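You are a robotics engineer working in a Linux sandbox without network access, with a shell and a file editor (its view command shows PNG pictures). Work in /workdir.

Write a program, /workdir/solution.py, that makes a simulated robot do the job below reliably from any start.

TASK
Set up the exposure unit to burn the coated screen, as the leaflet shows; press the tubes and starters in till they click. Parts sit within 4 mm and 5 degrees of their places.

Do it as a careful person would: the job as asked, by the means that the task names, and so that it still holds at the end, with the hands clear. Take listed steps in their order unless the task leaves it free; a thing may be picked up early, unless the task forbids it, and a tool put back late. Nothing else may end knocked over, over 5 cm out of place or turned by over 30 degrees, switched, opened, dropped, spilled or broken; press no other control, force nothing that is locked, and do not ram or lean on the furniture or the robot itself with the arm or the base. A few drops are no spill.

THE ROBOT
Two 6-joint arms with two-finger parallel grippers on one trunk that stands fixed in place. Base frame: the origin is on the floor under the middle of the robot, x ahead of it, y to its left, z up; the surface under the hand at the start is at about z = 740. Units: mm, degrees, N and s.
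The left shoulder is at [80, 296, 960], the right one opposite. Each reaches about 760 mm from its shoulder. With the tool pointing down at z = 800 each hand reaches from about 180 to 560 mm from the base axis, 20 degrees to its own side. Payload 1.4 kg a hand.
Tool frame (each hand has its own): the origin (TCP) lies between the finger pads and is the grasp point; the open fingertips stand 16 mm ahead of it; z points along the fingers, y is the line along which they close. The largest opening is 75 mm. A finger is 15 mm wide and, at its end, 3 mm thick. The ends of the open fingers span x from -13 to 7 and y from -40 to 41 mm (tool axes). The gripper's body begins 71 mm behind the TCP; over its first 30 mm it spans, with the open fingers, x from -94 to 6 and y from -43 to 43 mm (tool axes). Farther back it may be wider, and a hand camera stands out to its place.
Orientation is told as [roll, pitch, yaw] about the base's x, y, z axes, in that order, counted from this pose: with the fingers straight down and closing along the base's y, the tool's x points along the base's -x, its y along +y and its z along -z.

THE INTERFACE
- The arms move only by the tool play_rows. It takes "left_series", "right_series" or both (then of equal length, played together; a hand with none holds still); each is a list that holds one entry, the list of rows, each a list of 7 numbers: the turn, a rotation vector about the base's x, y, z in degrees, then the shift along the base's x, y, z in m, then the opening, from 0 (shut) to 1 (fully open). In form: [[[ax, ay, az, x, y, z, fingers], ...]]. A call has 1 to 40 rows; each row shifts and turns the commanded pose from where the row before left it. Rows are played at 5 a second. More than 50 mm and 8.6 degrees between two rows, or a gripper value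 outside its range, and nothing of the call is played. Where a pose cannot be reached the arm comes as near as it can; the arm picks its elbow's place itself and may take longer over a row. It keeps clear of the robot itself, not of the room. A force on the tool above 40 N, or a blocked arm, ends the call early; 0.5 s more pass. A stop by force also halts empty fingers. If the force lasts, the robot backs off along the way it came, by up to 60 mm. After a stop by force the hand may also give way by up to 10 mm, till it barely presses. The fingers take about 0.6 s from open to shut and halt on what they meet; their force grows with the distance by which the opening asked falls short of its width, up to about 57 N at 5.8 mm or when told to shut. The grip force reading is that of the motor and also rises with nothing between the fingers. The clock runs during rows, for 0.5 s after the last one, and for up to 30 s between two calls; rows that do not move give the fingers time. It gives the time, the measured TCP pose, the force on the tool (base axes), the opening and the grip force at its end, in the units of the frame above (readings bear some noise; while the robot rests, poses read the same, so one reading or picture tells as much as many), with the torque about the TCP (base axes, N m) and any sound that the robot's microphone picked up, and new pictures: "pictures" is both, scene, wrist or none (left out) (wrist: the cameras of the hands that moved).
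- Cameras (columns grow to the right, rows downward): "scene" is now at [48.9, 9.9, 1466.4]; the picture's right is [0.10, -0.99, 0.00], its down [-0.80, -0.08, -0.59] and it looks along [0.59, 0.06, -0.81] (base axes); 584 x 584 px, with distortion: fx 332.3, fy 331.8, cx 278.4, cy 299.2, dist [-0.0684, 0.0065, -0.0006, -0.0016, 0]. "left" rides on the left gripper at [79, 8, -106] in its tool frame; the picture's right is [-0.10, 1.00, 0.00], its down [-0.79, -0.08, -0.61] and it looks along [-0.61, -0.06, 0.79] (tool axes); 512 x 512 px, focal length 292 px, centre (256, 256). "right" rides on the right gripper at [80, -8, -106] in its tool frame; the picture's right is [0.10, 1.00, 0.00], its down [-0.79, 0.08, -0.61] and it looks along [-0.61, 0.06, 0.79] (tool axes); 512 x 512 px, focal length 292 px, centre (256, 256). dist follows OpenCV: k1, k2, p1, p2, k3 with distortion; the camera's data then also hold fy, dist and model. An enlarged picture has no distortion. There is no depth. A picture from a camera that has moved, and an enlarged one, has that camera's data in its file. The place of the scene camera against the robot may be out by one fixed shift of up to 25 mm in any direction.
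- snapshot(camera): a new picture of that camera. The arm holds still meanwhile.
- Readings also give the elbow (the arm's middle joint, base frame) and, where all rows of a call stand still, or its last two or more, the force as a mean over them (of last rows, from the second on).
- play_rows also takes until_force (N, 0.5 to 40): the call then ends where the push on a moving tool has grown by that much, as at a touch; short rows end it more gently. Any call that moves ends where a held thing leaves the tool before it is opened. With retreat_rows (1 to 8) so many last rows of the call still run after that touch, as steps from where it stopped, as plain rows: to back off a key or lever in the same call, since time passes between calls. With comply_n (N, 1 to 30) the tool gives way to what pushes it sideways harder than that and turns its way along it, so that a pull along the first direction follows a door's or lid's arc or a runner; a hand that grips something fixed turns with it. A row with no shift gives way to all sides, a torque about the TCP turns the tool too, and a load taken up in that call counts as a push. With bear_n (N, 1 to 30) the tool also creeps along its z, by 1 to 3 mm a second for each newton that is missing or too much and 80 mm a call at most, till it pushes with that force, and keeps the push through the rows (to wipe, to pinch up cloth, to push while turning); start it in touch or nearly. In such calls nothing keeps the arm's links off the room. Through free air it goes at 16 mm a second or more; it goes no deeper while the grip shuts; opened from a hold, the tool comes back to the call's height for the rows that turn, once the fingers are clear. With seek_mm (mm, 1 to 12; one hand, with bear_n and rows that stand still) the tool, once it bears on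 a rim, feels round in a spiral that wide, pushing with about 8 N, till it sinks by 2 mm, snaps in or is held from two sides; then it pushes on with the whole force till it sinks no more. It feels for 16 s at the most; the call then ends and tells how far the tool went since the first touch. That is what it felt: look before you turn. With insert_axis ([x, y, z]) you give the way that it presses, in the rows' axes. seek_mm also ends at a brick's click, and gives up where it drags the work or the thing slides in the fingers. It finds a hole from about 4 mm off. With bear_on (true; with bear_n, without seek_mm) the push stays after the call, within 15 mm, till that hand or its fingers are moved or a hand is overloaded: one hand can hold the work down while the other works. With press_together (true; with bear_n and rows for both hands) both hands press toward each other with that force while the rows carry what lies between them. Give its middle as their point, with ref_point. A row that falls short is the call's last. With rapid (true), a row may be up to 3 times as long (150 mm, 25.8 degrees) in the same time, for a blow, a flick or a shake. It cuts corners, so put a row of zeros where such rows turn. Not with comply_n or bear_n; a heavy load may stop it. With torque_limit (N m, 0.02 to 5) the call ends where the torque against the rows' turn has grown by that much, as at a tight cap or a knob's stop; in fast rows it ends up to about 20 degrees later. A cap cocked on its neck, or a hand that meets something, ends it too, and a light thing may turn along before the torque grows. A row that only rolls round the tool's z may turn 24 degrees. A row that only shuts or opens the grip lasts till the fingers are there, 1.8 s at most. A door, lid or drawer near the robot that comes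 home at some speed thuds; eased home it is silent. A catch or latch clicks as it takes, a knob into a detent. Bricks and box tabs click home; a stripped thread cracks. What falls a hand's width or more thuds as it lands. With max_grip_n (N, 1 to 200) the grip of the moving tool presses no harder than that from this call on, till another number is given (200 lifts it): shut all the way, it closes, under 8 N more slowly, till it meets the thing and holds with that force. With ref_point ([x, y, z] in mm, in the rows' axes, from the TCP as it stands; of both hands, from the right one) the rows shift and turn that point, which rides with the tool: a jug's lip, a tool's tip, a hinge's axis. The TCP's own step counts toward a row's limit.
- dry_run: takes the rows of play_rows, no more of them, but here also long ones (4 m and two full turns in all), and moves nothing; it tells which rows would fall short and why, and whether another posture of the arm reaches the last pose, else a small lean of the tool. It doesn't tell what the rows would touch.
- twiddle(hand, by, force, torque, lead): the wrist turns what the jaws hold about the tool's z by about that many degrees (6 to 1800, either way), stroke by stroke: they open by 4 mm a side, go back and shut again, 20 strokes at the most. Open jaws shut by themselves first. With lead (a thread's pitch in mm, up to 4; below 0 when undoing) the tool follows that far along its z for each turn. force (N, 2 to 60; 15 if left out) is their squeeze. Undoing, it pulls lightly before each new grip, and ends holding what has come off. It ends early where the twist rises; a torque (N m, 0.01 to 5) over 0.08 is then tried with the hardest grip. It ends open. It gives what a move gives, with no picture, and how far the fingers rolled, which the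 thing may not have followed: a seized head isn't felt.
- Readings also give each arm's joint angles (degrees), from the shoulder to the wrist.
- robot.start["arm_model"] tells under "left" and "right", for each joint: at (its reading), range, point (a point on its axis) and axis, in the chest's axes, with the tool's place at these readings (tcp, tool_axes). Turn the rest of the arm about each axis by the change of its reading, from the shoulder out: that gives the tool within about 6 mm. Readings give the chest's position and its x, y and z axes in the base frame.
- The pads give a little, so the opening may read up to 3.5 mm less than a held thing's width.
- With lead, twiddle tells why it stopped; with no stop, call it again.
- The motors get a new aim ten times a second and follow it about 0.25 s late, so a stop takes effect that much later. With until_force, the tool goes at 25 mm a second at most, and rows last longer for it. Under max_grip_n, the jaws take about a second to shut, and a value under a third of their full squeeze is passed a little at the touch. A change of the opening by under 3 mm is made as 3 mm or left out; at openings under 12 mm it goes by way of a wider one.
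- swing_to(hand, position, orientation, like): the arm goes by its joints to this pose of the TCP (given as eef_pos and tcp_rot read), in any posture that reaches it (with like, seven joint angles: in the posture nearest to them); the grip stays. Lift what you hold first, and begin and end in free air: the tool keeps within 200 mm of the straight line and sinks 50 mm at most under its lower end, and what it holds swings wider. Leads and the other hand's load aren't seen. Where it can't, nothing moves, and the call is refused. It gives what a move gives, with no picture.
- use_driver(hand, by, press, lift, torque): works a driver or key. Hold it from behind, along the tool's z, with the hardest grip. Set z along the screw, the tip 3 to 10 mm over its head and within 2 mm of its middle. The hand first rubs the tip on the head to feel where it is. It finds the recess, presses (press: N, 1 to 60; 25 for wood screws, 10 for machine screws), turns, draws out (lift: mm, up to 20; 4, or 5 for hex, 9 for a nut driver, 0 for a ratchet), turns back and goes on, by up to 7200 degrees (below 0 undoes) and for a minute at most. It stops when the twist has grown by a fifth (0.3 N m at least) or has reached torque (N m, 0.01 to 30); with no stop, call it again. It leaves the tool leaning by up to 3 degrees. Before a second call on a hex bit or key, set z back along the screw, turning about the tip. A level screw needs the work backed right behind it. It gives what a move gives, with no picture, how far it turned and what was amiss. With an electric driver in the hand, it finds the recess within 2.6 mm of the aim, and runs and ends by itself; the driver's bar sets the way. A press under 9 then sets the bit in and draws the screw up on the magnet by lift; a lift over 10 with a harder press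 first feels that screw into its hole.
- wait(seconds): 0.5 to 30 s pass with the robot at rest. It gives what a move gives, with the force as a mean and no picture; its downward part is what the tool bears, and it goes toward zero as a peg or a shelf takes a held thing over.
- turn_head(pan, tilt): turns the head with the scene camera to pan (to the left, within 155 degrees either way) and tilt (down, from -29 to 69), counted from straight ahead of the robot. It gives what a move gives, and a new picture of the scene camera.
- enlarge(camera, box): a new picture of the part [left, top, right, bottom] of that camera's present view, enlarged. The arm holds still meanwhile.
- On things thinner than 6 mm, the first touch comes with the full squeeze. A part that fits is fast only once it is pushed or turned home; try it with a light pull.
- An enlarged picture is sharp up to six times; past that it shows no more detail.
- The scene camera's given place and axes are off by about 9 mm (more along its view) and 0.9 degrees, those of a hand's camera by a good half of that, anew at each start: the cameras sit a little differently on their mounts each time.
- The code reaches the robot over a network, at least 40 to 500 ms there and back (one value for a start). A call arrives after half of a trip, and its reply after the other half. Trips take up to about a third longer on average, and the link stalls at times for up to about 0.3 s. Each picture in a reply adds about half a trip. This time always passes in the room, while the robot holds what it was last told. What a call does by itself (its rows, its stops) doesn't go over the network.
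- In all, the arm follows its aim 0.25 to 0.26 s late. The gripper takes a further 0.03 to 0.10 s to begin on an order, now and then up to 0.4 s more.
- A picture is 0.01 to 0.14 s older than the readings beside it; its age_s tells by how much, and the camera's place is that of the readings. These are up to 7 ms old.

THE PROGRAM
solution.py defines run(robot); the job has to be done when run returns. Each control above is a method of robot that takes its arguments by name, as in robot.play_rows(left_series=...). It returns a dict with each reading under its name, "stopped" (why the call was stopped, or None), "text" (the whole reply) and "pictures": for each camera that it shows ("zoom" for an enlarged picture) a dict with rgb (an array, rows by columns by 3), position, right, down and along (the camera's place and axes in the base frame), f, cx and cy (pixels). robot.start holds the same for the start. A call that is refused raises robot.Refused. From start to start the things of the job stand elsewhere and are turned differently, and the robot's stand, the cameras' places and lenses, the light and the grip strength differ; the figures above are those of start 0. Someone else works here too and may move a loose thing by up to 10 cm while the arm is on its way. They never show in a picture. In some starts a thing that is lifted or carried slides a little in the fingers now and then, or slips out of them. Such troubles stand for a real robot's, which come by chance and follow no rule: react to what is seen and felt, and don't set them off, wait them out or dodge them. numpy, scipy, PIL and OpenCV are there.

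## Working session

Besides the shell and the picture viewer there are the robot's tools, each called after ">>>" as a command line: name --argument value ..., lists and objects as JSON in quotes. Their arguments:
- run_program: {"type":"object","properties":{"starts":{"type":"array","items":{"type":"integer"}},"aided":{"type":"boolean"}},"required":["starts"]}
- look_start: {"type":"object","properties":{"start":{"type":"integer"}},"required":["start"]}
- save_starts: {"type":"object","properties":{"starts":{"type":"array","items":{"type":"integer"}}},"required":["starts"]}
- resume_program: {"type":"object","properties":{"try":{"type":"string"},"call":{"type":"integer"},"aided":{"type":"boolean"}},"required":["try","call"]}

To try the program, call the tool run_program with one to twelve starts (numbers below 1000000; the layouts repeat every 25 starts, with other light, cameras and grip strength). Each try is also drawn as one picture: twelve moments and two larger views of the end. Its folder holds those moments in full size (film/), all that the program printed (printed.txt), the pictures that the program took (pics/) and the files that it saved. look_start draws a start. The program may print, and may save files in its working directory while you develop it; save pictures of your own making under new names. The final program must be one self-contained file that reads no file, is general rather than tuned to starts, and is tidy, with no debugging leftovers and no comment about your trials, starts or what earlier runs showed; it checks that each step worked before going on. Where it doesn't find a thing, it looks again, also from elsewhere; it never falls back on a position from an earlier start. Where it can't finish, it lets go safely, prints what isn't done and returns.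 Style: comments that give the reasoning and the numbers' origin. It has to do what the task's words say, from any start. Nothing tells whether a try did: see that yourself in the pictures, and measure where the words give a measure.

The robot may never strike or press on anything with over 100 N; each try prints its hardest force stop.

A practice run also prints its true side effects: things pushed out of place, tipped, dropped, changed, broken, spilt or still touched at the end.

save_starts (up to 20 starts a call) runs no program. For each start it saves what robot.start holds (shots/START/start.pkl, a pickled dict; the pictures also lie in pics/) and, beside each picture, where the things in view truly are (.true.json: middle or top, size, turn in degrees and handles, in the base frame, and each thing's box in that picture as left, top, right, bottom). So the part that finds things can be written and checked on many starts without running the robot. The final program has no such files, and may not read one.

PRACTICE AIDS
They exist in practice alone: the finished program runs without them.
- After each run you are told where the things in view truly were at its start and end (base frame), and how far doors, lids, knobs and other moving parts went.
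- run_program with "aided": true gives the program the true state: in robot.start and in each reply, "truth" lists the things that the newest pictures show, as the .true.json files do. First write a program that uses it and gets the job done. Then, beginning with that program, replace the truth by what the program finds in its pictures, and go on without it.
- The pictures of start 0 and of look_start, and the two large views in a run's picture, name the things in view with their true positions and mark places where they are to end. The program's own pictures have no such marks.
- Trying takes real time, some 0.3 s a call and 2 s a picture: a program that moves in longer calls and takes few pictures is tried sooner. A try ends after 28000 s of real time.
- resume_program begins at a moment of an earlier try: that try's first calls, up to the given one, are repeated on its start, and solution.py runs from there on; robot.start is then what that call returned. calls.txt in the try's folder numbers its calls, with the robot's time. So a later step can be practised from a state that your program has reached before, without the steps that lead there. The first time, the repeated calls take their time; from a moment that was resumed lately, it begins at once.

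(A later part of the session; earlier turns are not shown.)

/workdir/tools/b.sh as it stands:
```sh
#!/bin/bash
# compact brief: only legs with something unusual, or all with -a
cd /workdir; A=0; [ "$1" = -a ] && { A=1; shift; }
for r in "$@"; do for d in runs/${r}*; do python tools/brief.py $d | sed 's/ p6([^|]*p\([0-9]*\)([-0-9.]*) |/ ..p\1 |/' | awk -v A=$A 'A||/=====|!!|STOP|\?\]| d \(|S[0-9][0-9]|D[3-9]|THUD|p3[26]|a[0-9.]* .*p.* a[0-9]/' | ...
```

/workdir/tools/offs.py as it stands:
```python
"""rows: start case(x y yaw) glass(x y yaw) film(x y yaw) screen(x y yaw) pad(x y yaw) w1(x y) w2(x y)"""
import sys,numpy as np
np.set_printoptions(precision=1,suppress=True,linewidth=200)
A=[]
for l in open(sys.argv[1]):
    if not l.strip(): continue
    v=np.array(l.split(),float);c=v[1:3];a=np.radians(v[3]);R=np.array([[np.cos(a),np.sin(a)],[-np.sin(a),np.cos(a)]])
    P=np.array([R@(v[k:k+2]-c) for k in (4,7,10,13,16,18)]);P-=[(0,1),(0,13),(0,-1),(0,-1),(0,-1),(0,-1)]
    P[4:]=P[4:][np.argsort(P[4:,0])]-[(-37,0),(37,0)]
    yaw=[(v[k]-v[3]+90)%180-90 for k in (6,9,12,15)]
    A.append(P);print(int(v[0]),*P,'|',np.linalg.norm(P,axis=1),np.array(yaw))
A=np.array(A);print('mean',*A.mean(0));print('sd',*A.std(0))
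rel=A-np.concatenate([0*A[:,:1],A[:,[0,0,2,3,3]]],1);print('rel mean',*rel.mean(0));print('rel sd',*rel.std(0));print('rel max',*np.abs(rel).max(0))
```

>>> run_program --starts '[103,104,105,106,107,108,109,110,113,116,119,124]'

```text
start 103: the program ran to its end; ended at 1201 s after 681 calls; force stops 0; side effects: none; picture: runs/072_start103/film.png
truly, at the start (base frame, mm): exposure case middle [573.0, -12.0, 772.0], turned 97.0 degrees; glass plate middle [677.0, 404.0, 764.0], turned -161.0 degrees; film positive middle [627.0, -237.0, 755.0], turned 27.0 degrees; coated screen middle [411.0, 399.0, 759.0], turned 108.0 degrees; pressure pad middle [714.0, -438.0, 770.0], turned -96.0 degrees; steel weight middle [400.0, 259.0, 767.0], turned -124.0 degrees; steel weight middle [550.0, 223.0, 767.0], turned 141.0 degrees; lamp tube middle [485.0, -434.0, 757.0], turned -93.0 degrees; lamp starter middle [520.0, -380.0, 759.0], turned 110.0 degrees; lamp tube middle [405.0, -180.0, 756.0], turned 89.0 degrees; lamp starter middle [392.0, -381.0, 759.0], turned -88.0 degrees; lamp tube middle [475.0, -270.0, 761.0], turned -89.0 degrees; lamp starter middle [445.0, -511.0, 750.0], turned -158.0 degrees; lamp board middle [521.0, -334.0, 750.0], turned -89.0 degrees
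truly, at the end (base frame, mm): exposure case middle [480.0, 12.0, 772.0], turned 123.0 degrees; glass plate middle [478.0, 12.0, 811.0], turned 123.0 degrees; film positive middle [468.0, 6.0, 806.0], turned 123.0 degrees; coated screen middle [481.0, 14.0, 811.0], turned 123.0 degrees; pressure pad middle [482.0, 13.0, 826.0], turned -57.0 degrees; steel weight middle [462.0, 44.0, 845.0], turned -92.0 degrees; steel weight middle [503.0, -18.0, 845.0], turned 127.0 degrees; lamp starter middle [474.0, 101.0, 770.0], turned -152.0 degrees; lamp starter middle [436.0, 77.0, 770.0], turned 117.0 degrees; lamp starter middle [399.0, 52.0, 770.0], turned 116.0 degrees
Trying again: the starter is not where it was
The exposure unit is set up.

start 104: the program ran to its end; ended at 937 s after 632 calls; force stops 0; side effects: none; picture: runs/072_start104/film.png
truly, at the start (base frame, mm): exposure case middle [361.0, 49.0, 772.0], turned -79.0 degrees; glass plate middle [568.0, 454.0, 764.0], turned 125.0 degrees; film positive middle [505.0, -212.0, 755.0], turned -93.0 degrees; coated screen middle [315.0, 484.0, 759.0], turned -120.0 degrees; pressure pad middle [565.0, -372.0, 772.0], turned -5.0 degrees; steel weight middle [465.0, 229.0, 758.0], turned 77.0 degrees; steel weight middle [334.0, 329.0, 767.0], turned 165.0 degrees; lamp tube middle [260.0, -380.0, 757.0], turned -49.0 degrees; lamp starter middle [385.0, -393.0, 759.0], turned 68.0 degrees; lamp tube middle [333.0, -211.0, 761.0], turned -93.0 degrees; lamp starter middle [463.0, -379.0, 759.0], turned 176.0 degrees; lamp tube middle [381.0, -214.0, 761.0], turned -93.0 degrees; lamp starter middle [443.0, -312.0, 759.0], turned 35.0 degrees; lamp board middle [422.0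, -282.0, 750.0], turned -93.0 degrees; folded teal t-shirt middle [455.0, -679.0, 792.0], turned -90.0 degrees; folded teal t-shirt middle [462.0, -673.0, 771.0], turned -89.0 degrees
truly, at the end (base frame, mm): exposure case middle [361.0, 49.0, 772.0], turned -79.0 degrees; glass plate middle [362.0, 50.0, 811.0], turned -78.0 degrees; film positive middle [374.0, 51.0, 806.0], turned -78.0 degrees; coated screen middle [360.0, 48.0, 811.0], turned 101.0 degrees; pressure pad middle [360.0, 47.0, 826.0], turned 102.0 degrees; steel weight middle [367.0, 11.0, 845.0], turned -102.0 degrees; steel weight middle [352.0, 83.0, 845.0], turned -169.0 degrees; lamp tube middle [358.0, 73.0, 768.0], turned -79.0 degrees; lamp starter middle [333.0, -36.0, 770.0], turned -46.0 degrees; lamp tube middle [313.0, 64.0, 768.0], turned -79.0 degrees; lamp starter middle [422.0, -18.0, 770.0], turned -101.0 degrees
Trying again: something has slipped out of the left hand
The exposure unit is set up.

start 105: the program ran to its end; ended at 880 s after 553 calls; force stops 0; side effects: none; picture: runs/072_start105/film.png
truly, at the start (base frame, mm): exposure case middle [464.0, -52.0, 772.0], turned -175.0 degrees; glass plate middle [542.0, 324.0, 764.0], turned -88.0 degrees; film positive middle [544.0, -245.0, 755.0], turned -90.0 degrees; coated screen middle [366.0, 362.0, 759.0], turned -88.0 degrees; pressure pad middle [613.0, -445.0, 772.0], turned 145.0 degrees; steel weight middle [264.0, 245.0, 757.0], turned 84.0 degrees; steel weight middle [308.0, 178.0, 767.0], turned 36.0 degrees; lamp tube middle [325.0, -266.0, 761.0], turned -90.0 degrees; lamp starter middle [415.0, -294.0, 759.0], turned 87.0 degrees; lamp tube middle [373.0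, -266.0, 761.0], turned -90.0 degrees; lamp starter middle [342.0, -460.0, 759.0], turned -61.0 degrees; lamp tube middle [446.0, -415.0, 757.0], turned -38.0 degrees; lamp starter middle [270.0, -362.0, 750.0], turned 165.0 degrees; lamp board middle [466.0, -331.0, 750.0], turned -90.0 degrees; glass board middle [467.0, 321.0, 744.0], turned -88.0 degrees
truly, at the end (base frame, mm): exposure case middle [464.0, -52.0, 772.0], turned -175.0 degrees; glass plate middle [465.0, -53.0, 811.0], turned -175.0 degrees; film positive middle [466.0, -65.0, 806.0], turned -175.0 degrees; coated screen middle [464.0, -51.0, 811.0], turned -175.0 degrees; pressure pad middle [465.0, -52.0, 826.0], turned -174.0 degrees; steel weight middle [427.0, -56.0, 845.0], turned -108.0 degrees; steel weight middle [502.0, -48.0, 845.0], turned -2.0 degrees; lamp tube middle [488.0, -51.0, 768.0], turned -175.0 degrees; lamp starter middle [390.0, -105.0, 770.0], turned -12.0 degrees; lamp tube middle [484.0, -6.0, 768.0], turned -175.0 degrees; lamp starter middle [382.0, -15.0, 770.0], turned 177.0 degrees; lamp tube middle [492.0, -95.0, 768.0], turned 5.0 degrees; lamp starter middle [386.0, -60.0, 770.0], turned 42.0 degrees
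The exposure unit is set up.

start 106: the program ran to its end; ended at 984 s after 628 calls; force stops 0; side effects: none; picture: runs/072_start106/film.png
truly, at the start (base frame, mm): exposure case middle [491.0, -12.0, 772.0], turned -16.0 degrees; glass plate middle [584.0, 362.0, 764.0], turned -140.0 degrees; film positive middle [551.0, -278.0, 755.0], turned -89.0 degrees; coated screen middle [338.0, 356.0, 759.0], turned -6.0 degrees; pressure pad middle [619.0, -445.0, 772.0], turned -60.0 degrees; steel weight middle [405.0, 250.0, 767.0], turned -144.0 degrees; steel weight middle [341.0, 220.0, 767.0], turned 31.0 degrees; lamp tube middle [342.0, -389.0, 757.0], turned 177.0 degrees; lamp starter middle [519.0, -148.0, 750.0], turned 39.0 degrees; lamp tube middle [379.0, -290.0, 761.0], turned -89.0 degrees; lamp starter middle [278.0, -482.0, 750.0], turned 157.0 degrees; lamp tube middle [505.0, -484.0, 757.0], turned -105.0 degrees; lamp starter middle [452.0, -260.0, 759.0], turned -134.0 degrees; lamp board middle [473.0, -354.0, 750.0], turned -89.0 degrees; glass board middle [470.0, 335.0, 744.0], turned -90.0 degrees; folded teal t-shirt middle [505.0, -729.0, 792.0], turned -90.0 degrees
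truly, at the end (base frame, mm): exposure case middle [422.0, 5.0, 772.0], turned -19.0 degrees; glass plate middle [423.0, 6.0, 811.0], turned -19.0 degrees; film positive middle [428.0, 17.0, 806.0], turned -19.0 degrees; coated screen middle [423.0, 4.0, 811.0], turned -20.0 degrees; pressure pad middle [424.0, 4.0, 826.0], turned -21.0 degrees; steel weight middle [389.0, 17.0, 845.0], turned -120.0 degrees; steel weight middle [459.0, -9.0, 845.0], turned 76.0 degrees; lamp tube middle [385.0, -28.0, 768.0], turned 161.0 degrees; lamp tube middle [400.0, 14.0, 768.0], turned 161.0 degrees; lamp tube middle [414.0, 57.0, 768.0], turned -19.0 degrees
The exposure unit is set up.

start 107: the program ran to its end; ended at 931 s after 691 calls; force stops 0; side effects: none; picture: runs/072_start107/film.png
truly, at the start (base frame, mm): exposure case middle [566.0, -89.0, 772.0], turned -21.0 degrees; glass plate middle [642.0, 299.0, 764.0], turned 174.0 degrees; film positive middle [634.0, -322.0, 755.0], turned -107.0 degrees; coated screen middle [415.0, 361.0, 759.0], turned -53.0 degrees; pressure pad middle [645.0, -485.0, 772.0], turned -25.0 degrees; steel weight middle [369.0, 197.0, 767.0], turned 5.0 degrees; steel weight middle [520.0, 149.0, 767.0], turned 64.0 degrees; lamp tube middle [393.0, -526.0, 757.0], turned 103.0 degrees; lamp starter middle [480.0, -537.0, 759.0], turned 6.0 degrees; lamp tube middle [426.0, -349.0, 761.0], turned -90.0 degrees; lamp starter middle [536.0, -435.0, 759.0], turned 17.0 degrees; lamp tube middle [474.0, -349.0, 761.0], turned -90.0 degrees; lamp starter middle [518.0, -571.0, 757.0], turned -90.0 degrees; glass board middle [504.0, 254.0, 744.0], turned -91.0 degrees; lamp board middle [518.0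, -415.0, 750.0], turned -90.0 degrees
truly, at the end (base frame, mm): exposure case middle [459.0, -129.0, 772.0], turned -3.0 degrees; glass plate middle [460.0, -127.0, 811.0], turned -3.0 degrees; film positive middle [462.0, -115.0, 806.0], turned -2.0 degrees; coated screen middle [460.0, -129.0, 811.0], turned 178.0 degrees; pressure pad middle [462.0, -129.0, 826.0], turned -3.0 degrees; steel weight middle [424.0, -128.0, 845.0], turned -59.0 degrees; steel weight middle [499.0, -131.0, 845.0], turned -118.0 degrees; lamp tube middle [438.0, -82.0, 768.0], turned 178.0 degrees; lamp starter middle [535.0, -177.0, 770.0], turned 112.0 degrees; lamp tube middle [436.0, -127.0, 768.0], turned -3.0 degrees; lamp tube middle [433.0, -172.0, 768.0], turned -3.0 degrees
The exposure unit is set up.

start 108: the program ran to its end; ended at 960 s after 656 calls; force stops 0; side effects: none; picture: runs/072_start108/film.png
truly, at the start (base frame, mm): exposure case middle [416.0, 87.0, 772.0], turned -123.0 degrees; glass plate middle [525.0, 468.0, 764.0], turned 167.0 degrees; film positive middle [499.0, -160.0, 755.0], turned -90.0 degrees; coated screen middle [300.0, 560.0, 759.0], turned 43.0 degrees; pressure pad middle [552.0, -286.0, 772.0], turned -3.0 degrees; steel weight middle [265.0, 431.0, 767.0], turned 5.0 degrees; steel weight middle [298.0, 353.0, 767.0], turned -158.0 degrees; lamp tube middle [279.0, -170.0, 761.0], turned -90.0 degrees; lamp starter middle [452.0, -252.0, 759.0], turned 119.0 degrees; lamp tube middle [327.0, -239.0, 760.0], turned -90.0 degrees; lamp starter middle [321.0, -383.0, 759.0], turned -80.0 degrees; lamp tube middle [252.0, -260.0, 757.0], turned -89.0 degrees; lamp starter middle [426.0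, -298.0, 759.0], turned 46.0 degrees; lamp board middle [420.0, -235.0, 750.0], turned -90.0 degrees; folded teal t-shirt middle [455.0, -629.0, 792.0], turned -90.0 degrees; folded teal t-shirt middle [462.0, -623.0, 771.0], turned -89.0 degrees
truly, at the end (base frame, mm): exposure case middle [416.0, 87.0, 772.0], turned -123.0 degrees; glass plate middle [417.0, 87.0, 811.0], turned -123.0 degrees; film positive middle [427.0, 81.0, 806.0], turned -123.0 degrees; coated screen middle [415.0, 89.0, 811.0], turned 57.0 degrees; pressure pad middle [415.0, 90.0, 826.0], turned 57.0 degrees; steel weight middle [435.0, 120.0, 845.0], turned -100.0 degrees; steel weight middle [396.0, 59.0, 845.0], turned -133.0 degrees; lamp starter middle [413.0, -4.0, 770.0], turned 94.0 degrees; lamp tube middle [392.0, 131.0, 768.0], turned -123.0 degrees; lamp starter middle [337.0, 45.0, 770.0], turned -149.0 degrees; lamp starter middle [375.0, 20.0, 770.0], turned -43.0 degrees
Trying again: the weight does not go in
The exposure unit is set up.

start 109: the program ran to its end; ended at 1137 s after 602 calls; force stops 0; side effects: none; picture: runs/072_start109/film.png
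truly, at the start (base frame, mm): exposure case middle [476.0, 45.0, 772.0], turned 52.0 degrees; glass plate middle [615.0, 439.0, 764.0], turned -30.0 degrees; film positive middle [551.0, -195.0, 755.0], turned -89.0 degrees; coated screen middle [361.0, 528.0, 759.0], turned -150.0 degrees; pressure pad middle [669.0, -385.0, 770.0], turned 162.0 degrees; steel weight middle [411.0, 335.0, 767.0], turned -93.0 degrees; steel weight middle [313.0, 293.0, 767.0], turned 72.0 degrees; lamp tube middle [331.0, -211.0, 761.0], turned -89.0 degrees; lamp starter middle [354.0, -363.0, 759.0], turned 18.0 degrees; lamp tube middle [535.0, -347.0, 757.0], turned 97.0 degrees; lamp starter middle [423.0, -337.0, 759.0], turned -11.0 degrees; lamp tube middle [427.0, -208.0, 761.0], turned -89.0 degrees; lamp starter middle [471.0, -317.0, 759.0], turned 69.0 degrees; lamp board middle [474.0, -272.0, 750.0], turned -89.0 degrees; glass board middle [476.0, 432.0, 744.0], turned -93.0 degrees
truly, at the end (base frame, mm): exposure case middle [476.0, 45.0, 772.0], turned 52.0 degrees; glass plate middle [475.0, 46.0, 811.0], turned 52.0 degrees; film positive middle [465.0, 53.0, 806.0], turned 51.0 degrees; coated screen middle [476.0, 44.0, 811.0], turned 51.0 degrees; pressure pad middle [476.0, 44.0, 826.0], turned -130.0 degrees; steel weight middle [453.0, 15.0, 845.0], turned -134.0 degrees; steel weight middle [499.0, 73.0, 845.0], turned 164.0 degrees; lamp tube middle [460.0, 27.0, 768.0], turned -128.0 degrees; lamp tube middle [425.0, 54.0, 768.0], turned -128.0 degrees; lamp tube middle [496.0, -1.0, 768.0], turned -128.0 degrees; lamp starter middle [488.0, 135.0, 770.0], turned 92.0 degrees
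The exposure unit is set up.

start 110: the program ran to its end; ended at 901 s after 603 calls; force stops 0; side effects: none; picture: runs/072_start110/film.png
truly, at the start (base frame, mm): exposure case middle [428.0, 101.0, 772.0], turned 89.0 degrees; glass plate middle [616.0, 517.0, 764.0], turned -19.0 degrees; film positive middle [624.0, -70.0, 755.0], turned 146.0 degrees; coated screen middle [403.0, 498.0, 759.0], turned -87.0 degrees; pressure pad middle [719.0, -307.0, 769.0], turned 98.0 degrees; steel weight middle [450.0, 355.0, 767.0], turned -87.0 degrees; steel weight middle [386.0, 309.0, 767.0], turned -121.0 degrees; lamp tube middle [379.0, -170.0, 761.0], turned -90.0 degrees; lamp starter middle [573.0, -346.0, 759.0], turned 128.0 degrees; lamp tube middle [427.0, -170.0, 761.0], turned -90.0 degrees; lamp starter middle [563.0, -254.0, 759.0], turned -99.0 degrees; lamp tube middle [475.0, -170.0, 761.0], turned -90.0 degrees; lamp starter middle [485.0, -368.0, 759.0], turned 177.0 degrees; lamp board middle [520.0, -235.0, 750.0], turned -90.0 degrees; folded teal t-shirt middle [555.0, -629.0, 792.0], turned -90.0 degrees; folded teal t-shirt middle [562.0, -623.0, 771.0], turned -89.0 degrees
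truly, at the end (base frame, mm): exposure case middle [428.0, 101.0, 772.0], turned 89.0 degrees; glass plate middle [428.0, 101.0, 811.0], turned 89.0 degrees; film positive middle [417.0, 101.0, 806.0], turned 89.0 degrees; coated screen middle [431.0, 100.0, 811.0], turned 89.0 degrees; pressure pad middle [430.0, 100.0, 826.0], turned 89.0 degrees; steel weight middle [430.0, 136.0, 845.0], turned -99.0 degrees; steel weight middle [429.0, 63.0, 845.0], turned 118.0 degrees; lamp tube middle [472.0, 77.0, 768.0], turned -91.0 degrees; lamp tube middle [427.0, 77.0, 768.0], turned -91.0 degrees; lamp starter middle [383.0, 180.0, 770.0], turned 109.0 degrees; lamp tube middle [382.0, 78.0, 768.0], turned -91.0 degrees
The exposure unit is set up.

start 113: the program ran to its end; ended at 1037 s after 553 calls; force stops 0; side effects: none; picture: runs/072_start113/film.png
truly, at the start (base frame, mm): exposure case middle [457.0, 68.0, 772.0], turned 8.0 degrees; glass plate middle [660.0, 413.0, 764.0], turned 76.0 degrees; film positive middle [568.0, -237.0, 755.0], turned -85.0 degrees; coated screen middle [409.0, 501.0, 759.0], turned -105.0 degrees; pressure pad middle [692.0, -381.0, 771.0], turned -13.0 degrees; steel weight middle [449.0, 252.0, 767.0], turned 150.0 degrees; steel weight middle [383.0, 192.0, 757.0], turned 175.0 degrees; lamp tube middle [369.0, -250.0, 761.0], turned -89.0 degrees; lamp starter middle [477.0, -392.0, 759.0], turned 172.0 degrees; lamp tube middle [417.0, -250.0, 761.0], turned -89.0 degrees; lamp starter middle [354.0, -421.0, 759.0], turned -120.0 degrees; lamp tube middle [465.0, -249.0, 761.0], turned -89.0 degrees; lamp starter middle [523.0, -401.0, 759.0], turned 66.0 degrees; lamp board middle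 [511.0, -314.0, 750.0], turned -89.0 degrees; glass board middle [522.0, 381.0, 744.0], turned -90.0 degrees; folded teal t-shirt middle [555.0, -679.0, 792.0], turned -90.0 degrees
truly, at the end (base frame, mm): exposure case middle [457.0, 68.0, 772.0], turned 8.0 degrees; glass plate middle [457.0, 68.0, 811.0], turned 8.0 degrees; film positive middle [456.0, 80.0, 806.0], turned 8.0 degrees; coated screen middle [457.0, 67.0, 811.0], turned -172.0 degrees; pressure pad middle [457.0, 66.0, 826.0], turned -171.0 degrees; steel weight middle [421.0, 61.0, 845.0], turned -149.0 degrees; steel weight middle [494.0, 72.0, 845.0], turned -73.0 degrees; lamp tube middle [433.0, 66.0, 768.0], turned -172.0 degrees; lamp tube middle [439.0, 21.0, 768.0], turned -172.0 degrees; lamp starter middle [540.0, 35.0, 770.0], turned -109.0 degrees; lamp tube middle [427.0, 110.0, 768.0], turned -172.0 degrees; lamp starter middle [528.0, 124.0, 770.0], turned -101.0 degrees
The exposure unit is set up.

start 116: the program ran to its end; ended at 977 s after 597 calls; force stops 0; side effects: none; picture: runs/072_start116/film.png
truly, at the start (base frame, mm): exposure case middle [482.0, -12.0, 772.0], turned 2.0 degrees; glass plate middle [545.0, 402.0, 764.0], turned 11.0 degrees; film positive middle [575.0, -215.0, 755.0], turned 94.0 degrees; coated screen middle [351.0, 421.0, 759.0], turned 93.0 degrees; pressure pad middle [662.0, -385.0, 770.0], turned -72.0 degrees; steel weight middle [321.0, 173.0, 762.0], turned 18.0 degrees; steel weight middle [389.0, 275.0, 767.0], turned -178.0 degrees; lamp tube middle [325.0, -247.0, 761.0], turned -87.0 degrees; lamp starter middle [317.0, -386.0, 759.0], turned 43.0 degrees; lamp tube middle [373.0, -244.0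, 761.0], turned -87.0 degrees; lamp starter middle [527.0, -399.0, 759.0], turned 25.0 degrees; lamp tube middle [455.0, -390.0, 757.0], turned -92.0 degrees; lamp starter middle [523.0, -445.0, 759.0], turned 57.0 degrees; glass board middle [475.0, 346.0, 744.0], turned -89.0 degrees; lamp board middle [469.0, -304.0, 750.0], turned -87.0 degrees; folded teal t-shirt middle [505.0, -729.0, 792.0], turned -90.0 degrees
truly, at the end (base frame, mm): exposure case middle [482.0, -12.0, 772.0], turned 2.0 degrees; glass plate middle [482.0, -11.0, 811.0], turned 2.0 degrees; film positive middle [482.0, 2.0, 806.0], turned 2.0 degrees; coated screen middle [483.0, -13.0, 811.0], turned 2.0 degrees; pressure pad middle [483.0, -13.0, 826.0], turned -178.0 degrees; steel weight middle [520.0, -12.0, 845.0], turned -20.0 degrees; steel weight middle [445.0, -14.0, 845.0], turned -146.0 degrees; lamp tube middle [456.0, 33.0, 768.0], turned -178.0 degrees; lamp starter middle [562.0, -53.0, 770.0], turned -113.0 degrees; lamp tube middle [460.0, -57.0, 768.0], turned -178.0 degrees; lamp tube middle [458.0, -12.0, 768.0], turned -178.0 degrees
Trying again: the weight is not where it was
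The exposure unit is set up.

start 119: the program ran to its end; ended at 1052 s after 648 calls; force stops 0; side effects: none; picture: runs/072_start119/film.png
truly, at the start (base frame, mm): exposure case middle [543.0, 106.0, 772.0], turned 86.0 degrees; glass plate middle [610.0, 502.0, 764.0], turned -85.0 degrees; film positive middle [555.0, -186.0, 755.0], turned -97.0 degrees; coated screen middle [374.0, 433.0, 759.0], turned 176.0 degrees; pressure pad middle [594.0, -349.0, 772.0], turned -60.0 degrees; steel weight middle [427.0, 322.0, 767.0], turned 87.0 degrees; steel weight middle [348.0, 311.0, 767.0], turned 46.0 degrees; lamp tube middle [336.0, -168.0, 761.0], turned -97.0 degrees; lamp starter middle [309.0, -482.0, 750.0], turned 55.0 degrees; lamp tube middle [384.0, -174.0, 761.0], turned -97.0 degrees; lamp starter middle [467.0, -335.0, 759.0], turned 111.0 degrees; lamp tube middle [432.0, -180.0, 761.0], turned -97.0 degrees; lamp starter middle [303.0, -288.0, 759.0], turned 72.0 degrees; glass board middle [463.0, 440.0, 744.0], turned -87.0 degrees; lamp board middle [467.0, -250.0, 750.0], turned -97.0 degrees
truly, at the end (base frame, mm): exposure case middle [476.0, 146.0, 772.0], turned 85.0 degrees; glass plate middle [475.0, 146.0, 811.0], turned 86.0 degrees; film positive middle [464.0, 147.0, 806.0], turned 87.0 degrees; coated screen middle [478.0, 146.0, 811.0], turned -94.0 degrees; pressure pad middle [478.0, 146.0, 826.0], turned 86.0 degrees; steel weight middle [477.0, 110.0, 845.0], turned 70.0 degrees; steel weight middle [481.0, 183.0, 845.0], turned 58.0 degrees; lamp tube middle [518.0, 118.0, 768.0], turned -95.0 degrees; lamp starter middle [437.0, 227.0, 770.0], turned 0.0 degrees; lamp tube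 middle [429.0, 126.0, 768.0], turned -95.0 degrees; lamp tube middle [473.0, 122.0, 768.0], turned 85.0 degrees
The exposure unit is set up.

start 124: the program ran to its end; ended at 928 s after 638 calls; force stops 0; side effects: none; picture: runs/072_start124/film.png
truly, at the start (base frame, mm): exposure case middle [542.0, 19.0, 772.0], turned 19.0 degrees; glass plate middle [669.0, 355.0, 764.0], turned 32.0 degrees; film positive middle [616.0, -233.0, 755.0], turned 35.0 degrees; coated screen middle [424.0, 437.0, 759.0], turned -136.0 degrees; pressure pad middle [717.0, -436.0, 770.0], turned 130.0 degrees; steel weight middle [519.0, 189.0, 767.0], turned 8.0 degrees; steel weight middle [404.0, 195.0, 767.0], turned -39.0 degrees; lamp tube middle [387.0, -250.0, 761.0], turned -93.0 degrees; lamp starter middle [575.0, -416.0, 759.0], turned 39.0 degrees; lamp tube middle [394.0, -362.0, 757.0], turned 2.0 degrees; lamp starter middle [462.0, -458.0, 759.0], turned 143.0 degrees; lamp tube middle [483.0, -256.0, 761.0], turned -93.0 degrees; lamp starter middle [496.0, -411.0, 759.0], turned -29.0 degrees; lamp board middle [524.0, -324.0, 750.0], turned -93.0 degrees; glass board middle [538.0, 319.0, 744.0], turned -90.0 degrees
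truly, at the end (base frame, mm): exposure case middle [454.0, 40.0, 772.0], turned 0.0 degrees; glass plate middle [454.0, 41.0, 811.0], turned 0.0 degrees; film positive middle [454.0, 53.0, 806.0], turned 1.0 degrees; coated screen middle [454.0, 39.0, 811.0], turned -180.0 degrees; pressure pad middle [454.0, 39.0, 826.0], turned 180.0 degrees; steel weight middle [491.0, 39.0, 845.0], turned 26.0 degrees; steel weight middle [417.0, 40.0, 845.0], turned 111.0 degrees; lamp starter middle [532.0, 86.0, 770.0], turned -42.0 degrees; lamp tube middle [431.0, -4.0, 768.0], turned 0.0 degrees; lamp starter middle [532.0, 41.0, 770.0], turned -145.0 degrees; lamp tube middle [430.0, 86.0, 768.0], turned -180.0 degrees
The exposure unit is set up.
```

```bash
cd /workdir; cat > v/072.txt <<'E'
103 480 12 123 478 12 123 468 6 123 481 14 123 482 13 -57 462 44 503 -18
104 361 49 -79 362 50 -78 374 51 -78 360 48 101 360 47 102 367 11 352 83
105 464 -52 -175 465 -53 -175 466 -65 -175 464 -51 -175 465 -52 -174 427 -56 502 -48
106 422 5 -19 423 6 -19 428 17 -19 423 4 -20 424 4 -21 389 17 459 -9
107 459 -129 -3 460 -127 -3 462 -115 -2 460 -129 178 462 -129 -3 424 -128 499 -131
108 416 87 -123 417 87 -123 427 81 -123 415 89 57 415 90 57 435 120 396 59
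109 476 45 52 475 46 52 465 53 51 476 44 51 476 44 -130 453 15 499 73
110 428 101 89 428 101 89 417 101 89 431 100 89 430 100 89 430 136 429 63
113 457 68 8 457 68 8 456 80 8 457 67 -172 457 66 -171 421 61 494 72
116 482 -12 2 482 -11 2 482 2 2 483 -13 2 483 -13 -178 520 -12 445 -14
119 476 146 85 475 146 86 464 147 87 478 146 -94 478 146 86 477 110 481 183
124 454 40 0 454 41 0 454 53 1 454 39 -180 454 39 180 491 39 417 40
E
python tools/offs.py v/072.txt; for d in runs/072_*; do echo ${d#runs/072_} $(grep -c ">> slide" $d/log.txt) $(grep "offsets end" $d/log.txt | sed 's/.*screen/screen/'); done; W=200 tools/b.sh 072 | awk '!s[substr($0,index($0," "),45)]++' | head -50
```

```text
103 [1.1 0.7] [1.5 0.3] [ 1.1 -0.9] [-0.3 -1.2] [-0.7 -2. ] [-0.4 -1.3] | [1.3 1.5 1.5 1.2 2.1 1.4] [0. 0. 0. 0.]
104 [-0.8  0.2] [0.5 0.1] [ 0.8 -0.2] [ 1.8 -0.4] [ 1.9 -1.3] [ 1.4 -0.4] | [0.8 0.5 0.8 1.8 2.3 1.5] [1. 1. 0. 1.]
105 [-0.9  0.1] [-0.9  0.1] [-0.1  0. ] [-1.   1.1] [-1.2  0.3] [0.2 1.8] | [0.9 0.9 0.1 1.5 1.2 1.8] [0. 0. 0. 1.]
106 [0.6 0.3] [1.8 0.3] [1.3 0.4] [2.2 0.7] [1.9 1.6] [ 2.5 -0.2] | [0.7 1.8 1.3 2.3 2.5 2.5] [ 0.  0. -1. -2.]
107 [0.9 1. ] [2.3 1.1] [1.  1.1] [3.  1.2] [2.  0.2] [3.  1.1] | [1.4 2.5 1.5 3.2 2.  3.2] [0. 1. 1. 0.]
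108 [-0.5 -0.2] [-1.  -0.5] [-1.1 -0.9] [-2.  -1.5] [-1. -1.] [-2.6 -0.5] | [0.6 1.1 1.5 2.5 1.5 2.7] [0. 0. 0. 0.]
109 [0.2 0.4] [-0.5  0.6] [-0.8  0.4] [-0.8  0.4] [-0.8  0.7] [-0.8  0.1] | [0.4 0.8 0.9 0.9 1.  0.8] [ 0. -1. -1. -2.]
110 [ 0. -1.] [-0.2 -2. ] [-0.9 -2. ] [-1. -1.] [-1.  -0.7] [-2.  -0.4] | [1.  2.  2.2 1.4 1.2 2. ] [0. 0. 0. 0.]
113 [ 0. -1.] [ 0.7 -1. ] [-0.1  0. ] [-0.3 -1. ] [ 0.4 -0.9] [ 0.2 -0.2] | [1.  1.2 0.1 1.  1.  0.3] [0. 0. 0. 1.]
116 [ 0. -0.] [0.5 1. ] [ 1. -0.] [ 1. -0.] [-0.   0.3] [ 1.  -0.3] | [0.  1.1 1.  1.  0.3 1. ] [0. 0. 0. 0.]
119 [-0.1 -0. ] [-0. -1.] [ 0.2 -1. ] [ 0.2 -1. ] [ 1.2 -3.1] [ 0.3 -0.8] | [0.1 1.  1.  1.  3.4 0.8] [1. 2. 1. 1.]
124 [0. 0.] [0. 0.] [0. 0.] [0. 0.] [0. 1.] [0. 0.] | [0. 0. 0. 0. 1. 0.] [0. 1. 0. 0.]
mean [0. 0.] [ 0.4 -0.1] [ 0.2 -0.3] [ 0.2 -0.2] [ 0.2 -0.4] [ 0.2 -0.1]
sd [0.6 0.6] [1.  0.9] [0.8 0.8] [1.4 0.9] [1.2 1.3] [1.6 0.8]
rel mean [0. 0.] [ 0.4 -0.1] [ 0.1 -0.3] [0.1 0. ] [-0.  -0.2] [0.  0.1]
rel sd [0.6 0.6] [0.6 0.5] [0.7 0.7] [0.9 0.6] [0.6 0.9] [0.5 0.5]
rel max [1.1 1. ] [1.4 1. ] [1.6 1.6] [2.  1.1] [1.  2.1] [1.2 0.9]
start103 10 screen[ 1.9 -1.1 0.6] pad[-0.2 -1.7 0.7] weight[-0.3 -1.8 0.6] weight[-0.3 -1.7 0.8]
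start104 1 screen[ 0.5 -0. 0.4] pad[ 1.2 -0.6 0.4] weight[ 1.3 -1. 0.4] weight[ 1.3 -0.3 0.3]
start105 0 screen[-0.3 0.3 0.2] pad[-0.6 0.6 0.2] weight[-0.6 0.4 0.2] weight[-0.6 1.1 0.1]
start106 8 screen[ 1.2 -0.4 0.5] pad[ 1.8 -0.2 0.5] weight[1.8 0.9 0.5] weight[ 1.8 -1.3 0.5]
start107 6 screen[0.1 0.3 0.5] pad[1.9 1.9 0.5] weight[1.9 1.6 0.6] weight[1.9 1.9 0.5]
start108 1 screen[1. 0.3 0.3] pad[-2.8 -2.4 0.2] weight[-2.8 -2.2 0.2] weight[-2.8 -2.5 0.2]
start109 1 screen[-0.2 -0.9 0.4] pad[-0.8 -0.1 0.5] weight[-0.7 0.9 0.5] weight[-0.7 -0.8 0.4]
start110 3 screen[-1. -1.8 0.5] pad[-1. -1.2 0.5] weight[-0.9 -1.2 0.6] weight[-0.9 -1.4 0.4]
start113 0 screen[0.1 0.5 0.4] pad[-1. 0.6 0.4] weight[-1. 0.3 0.4] weight[-1. 1. 0.4]
start116 0 screen[0.5 0. 0.4] pad[-0. 0.1 0.4] weight[0.1 0.1 0.5] weight[0.1 0.2 0.3]
start119 0 screen[ 0.6 -0.8 0.3] pad[ 0.6 -1.3 0.3] weight[ 0.7 -1.9 0.4] weight[ 0.7 -0.7 0.2]
start124 1 screen[-0.8 -0.2 0.4] pad[-0.6 -0.1 0.4] weight[-0.5 0.2 0.5] weight[-0.5 -0.3 0.3]
===== runs/072_start103
 [case] [glas] [film] [scre] [pad?] [pad] [tube] [star] [weig] S1 i i i i i i i i i i i i
c63 d (left 3.0 T 20) case L18 | i
c252 c (left 2.0 T 25) starter L42 ?sta42 !!the starter is not where it was') EMPTY | i i ?sta44 ?sta45 [star] S46 i
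===== runs/072_start104
c394 c (left 4.1 T 10) glass L67 STOP(c408 the held thing left the tool; ) !!something has slipped out of the left hand') EMPTY | i i [glas] S71 i
===== runs/072_start105
 [case] [glas] [film] [scre] [pad] [tube] [star] [weig?] [weig] S1 i i i i i i i i i i i i
===== runs/072_start106
c61 d (right 1.6 T 10) case L18 | i
===== runs/072_start107
c63 d (right 1.7 T 20) case L18 | i
===== runs/072_start108
c507 c (left 1.0 T 5) weight L93 a0.4 ?pad98 ?pad99 a1.1 ?pad100 ?pad101 a1.5 a1.3 a0.8 !!the weight does not go in') EMPTY | i i
===== runs/072_start109
===== runs/072_start110
===== runs/072_start113
===== runs/072_start116
c506 c (left 1.6 T 20) weight L93 ?wei93 !!the weight is not where it was') EMPTY | i i ?wei95 ?wei96 [weig] S98 i
===== runs/072_start119
===== runs/072_start124
c61 d (left 1.8 T 20) case L18 | i
```

```bash
cd /workdir && ls && wc -l src/*.py && head -c 600 solution.py && python tools/lint.py; ls runs | tail -30
```

```text
dev
pics
runs
shots
solution.py
src
start0
tools
v
     8 src/00_head.py
   125 src/10_geometry.py
    97 src/20_model.py
   130 src/30_shapes.py
    85 src/35_kinds.py
   224 src/40_vision.py
   112 src/50_finding.py
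   295 src/60_robot.py
   244 src/70_world.py
   318 src/80_planning.py
   357 src/90_job.py
  1995 total
import sys
sys.path.insert(0,'/workdir/dev')
from hooks import *
def run(robot):
    core.run(Counted(robot))
unused local rest failures
material wood
065_start88
066_start88
067_start84
068_start88
069_start85
069_start89
069_start90
069_start91
069_start92
069_start93
069_start94
069_start95
069_start96
069_start97
069_start98
069_start99
070_start76
071_start76
072_start103
072_start104
072_start105
072_start106
072_start107
072_start108
072_start109
072_start110
072_start113
072_start116
072_start119
072_start124
```

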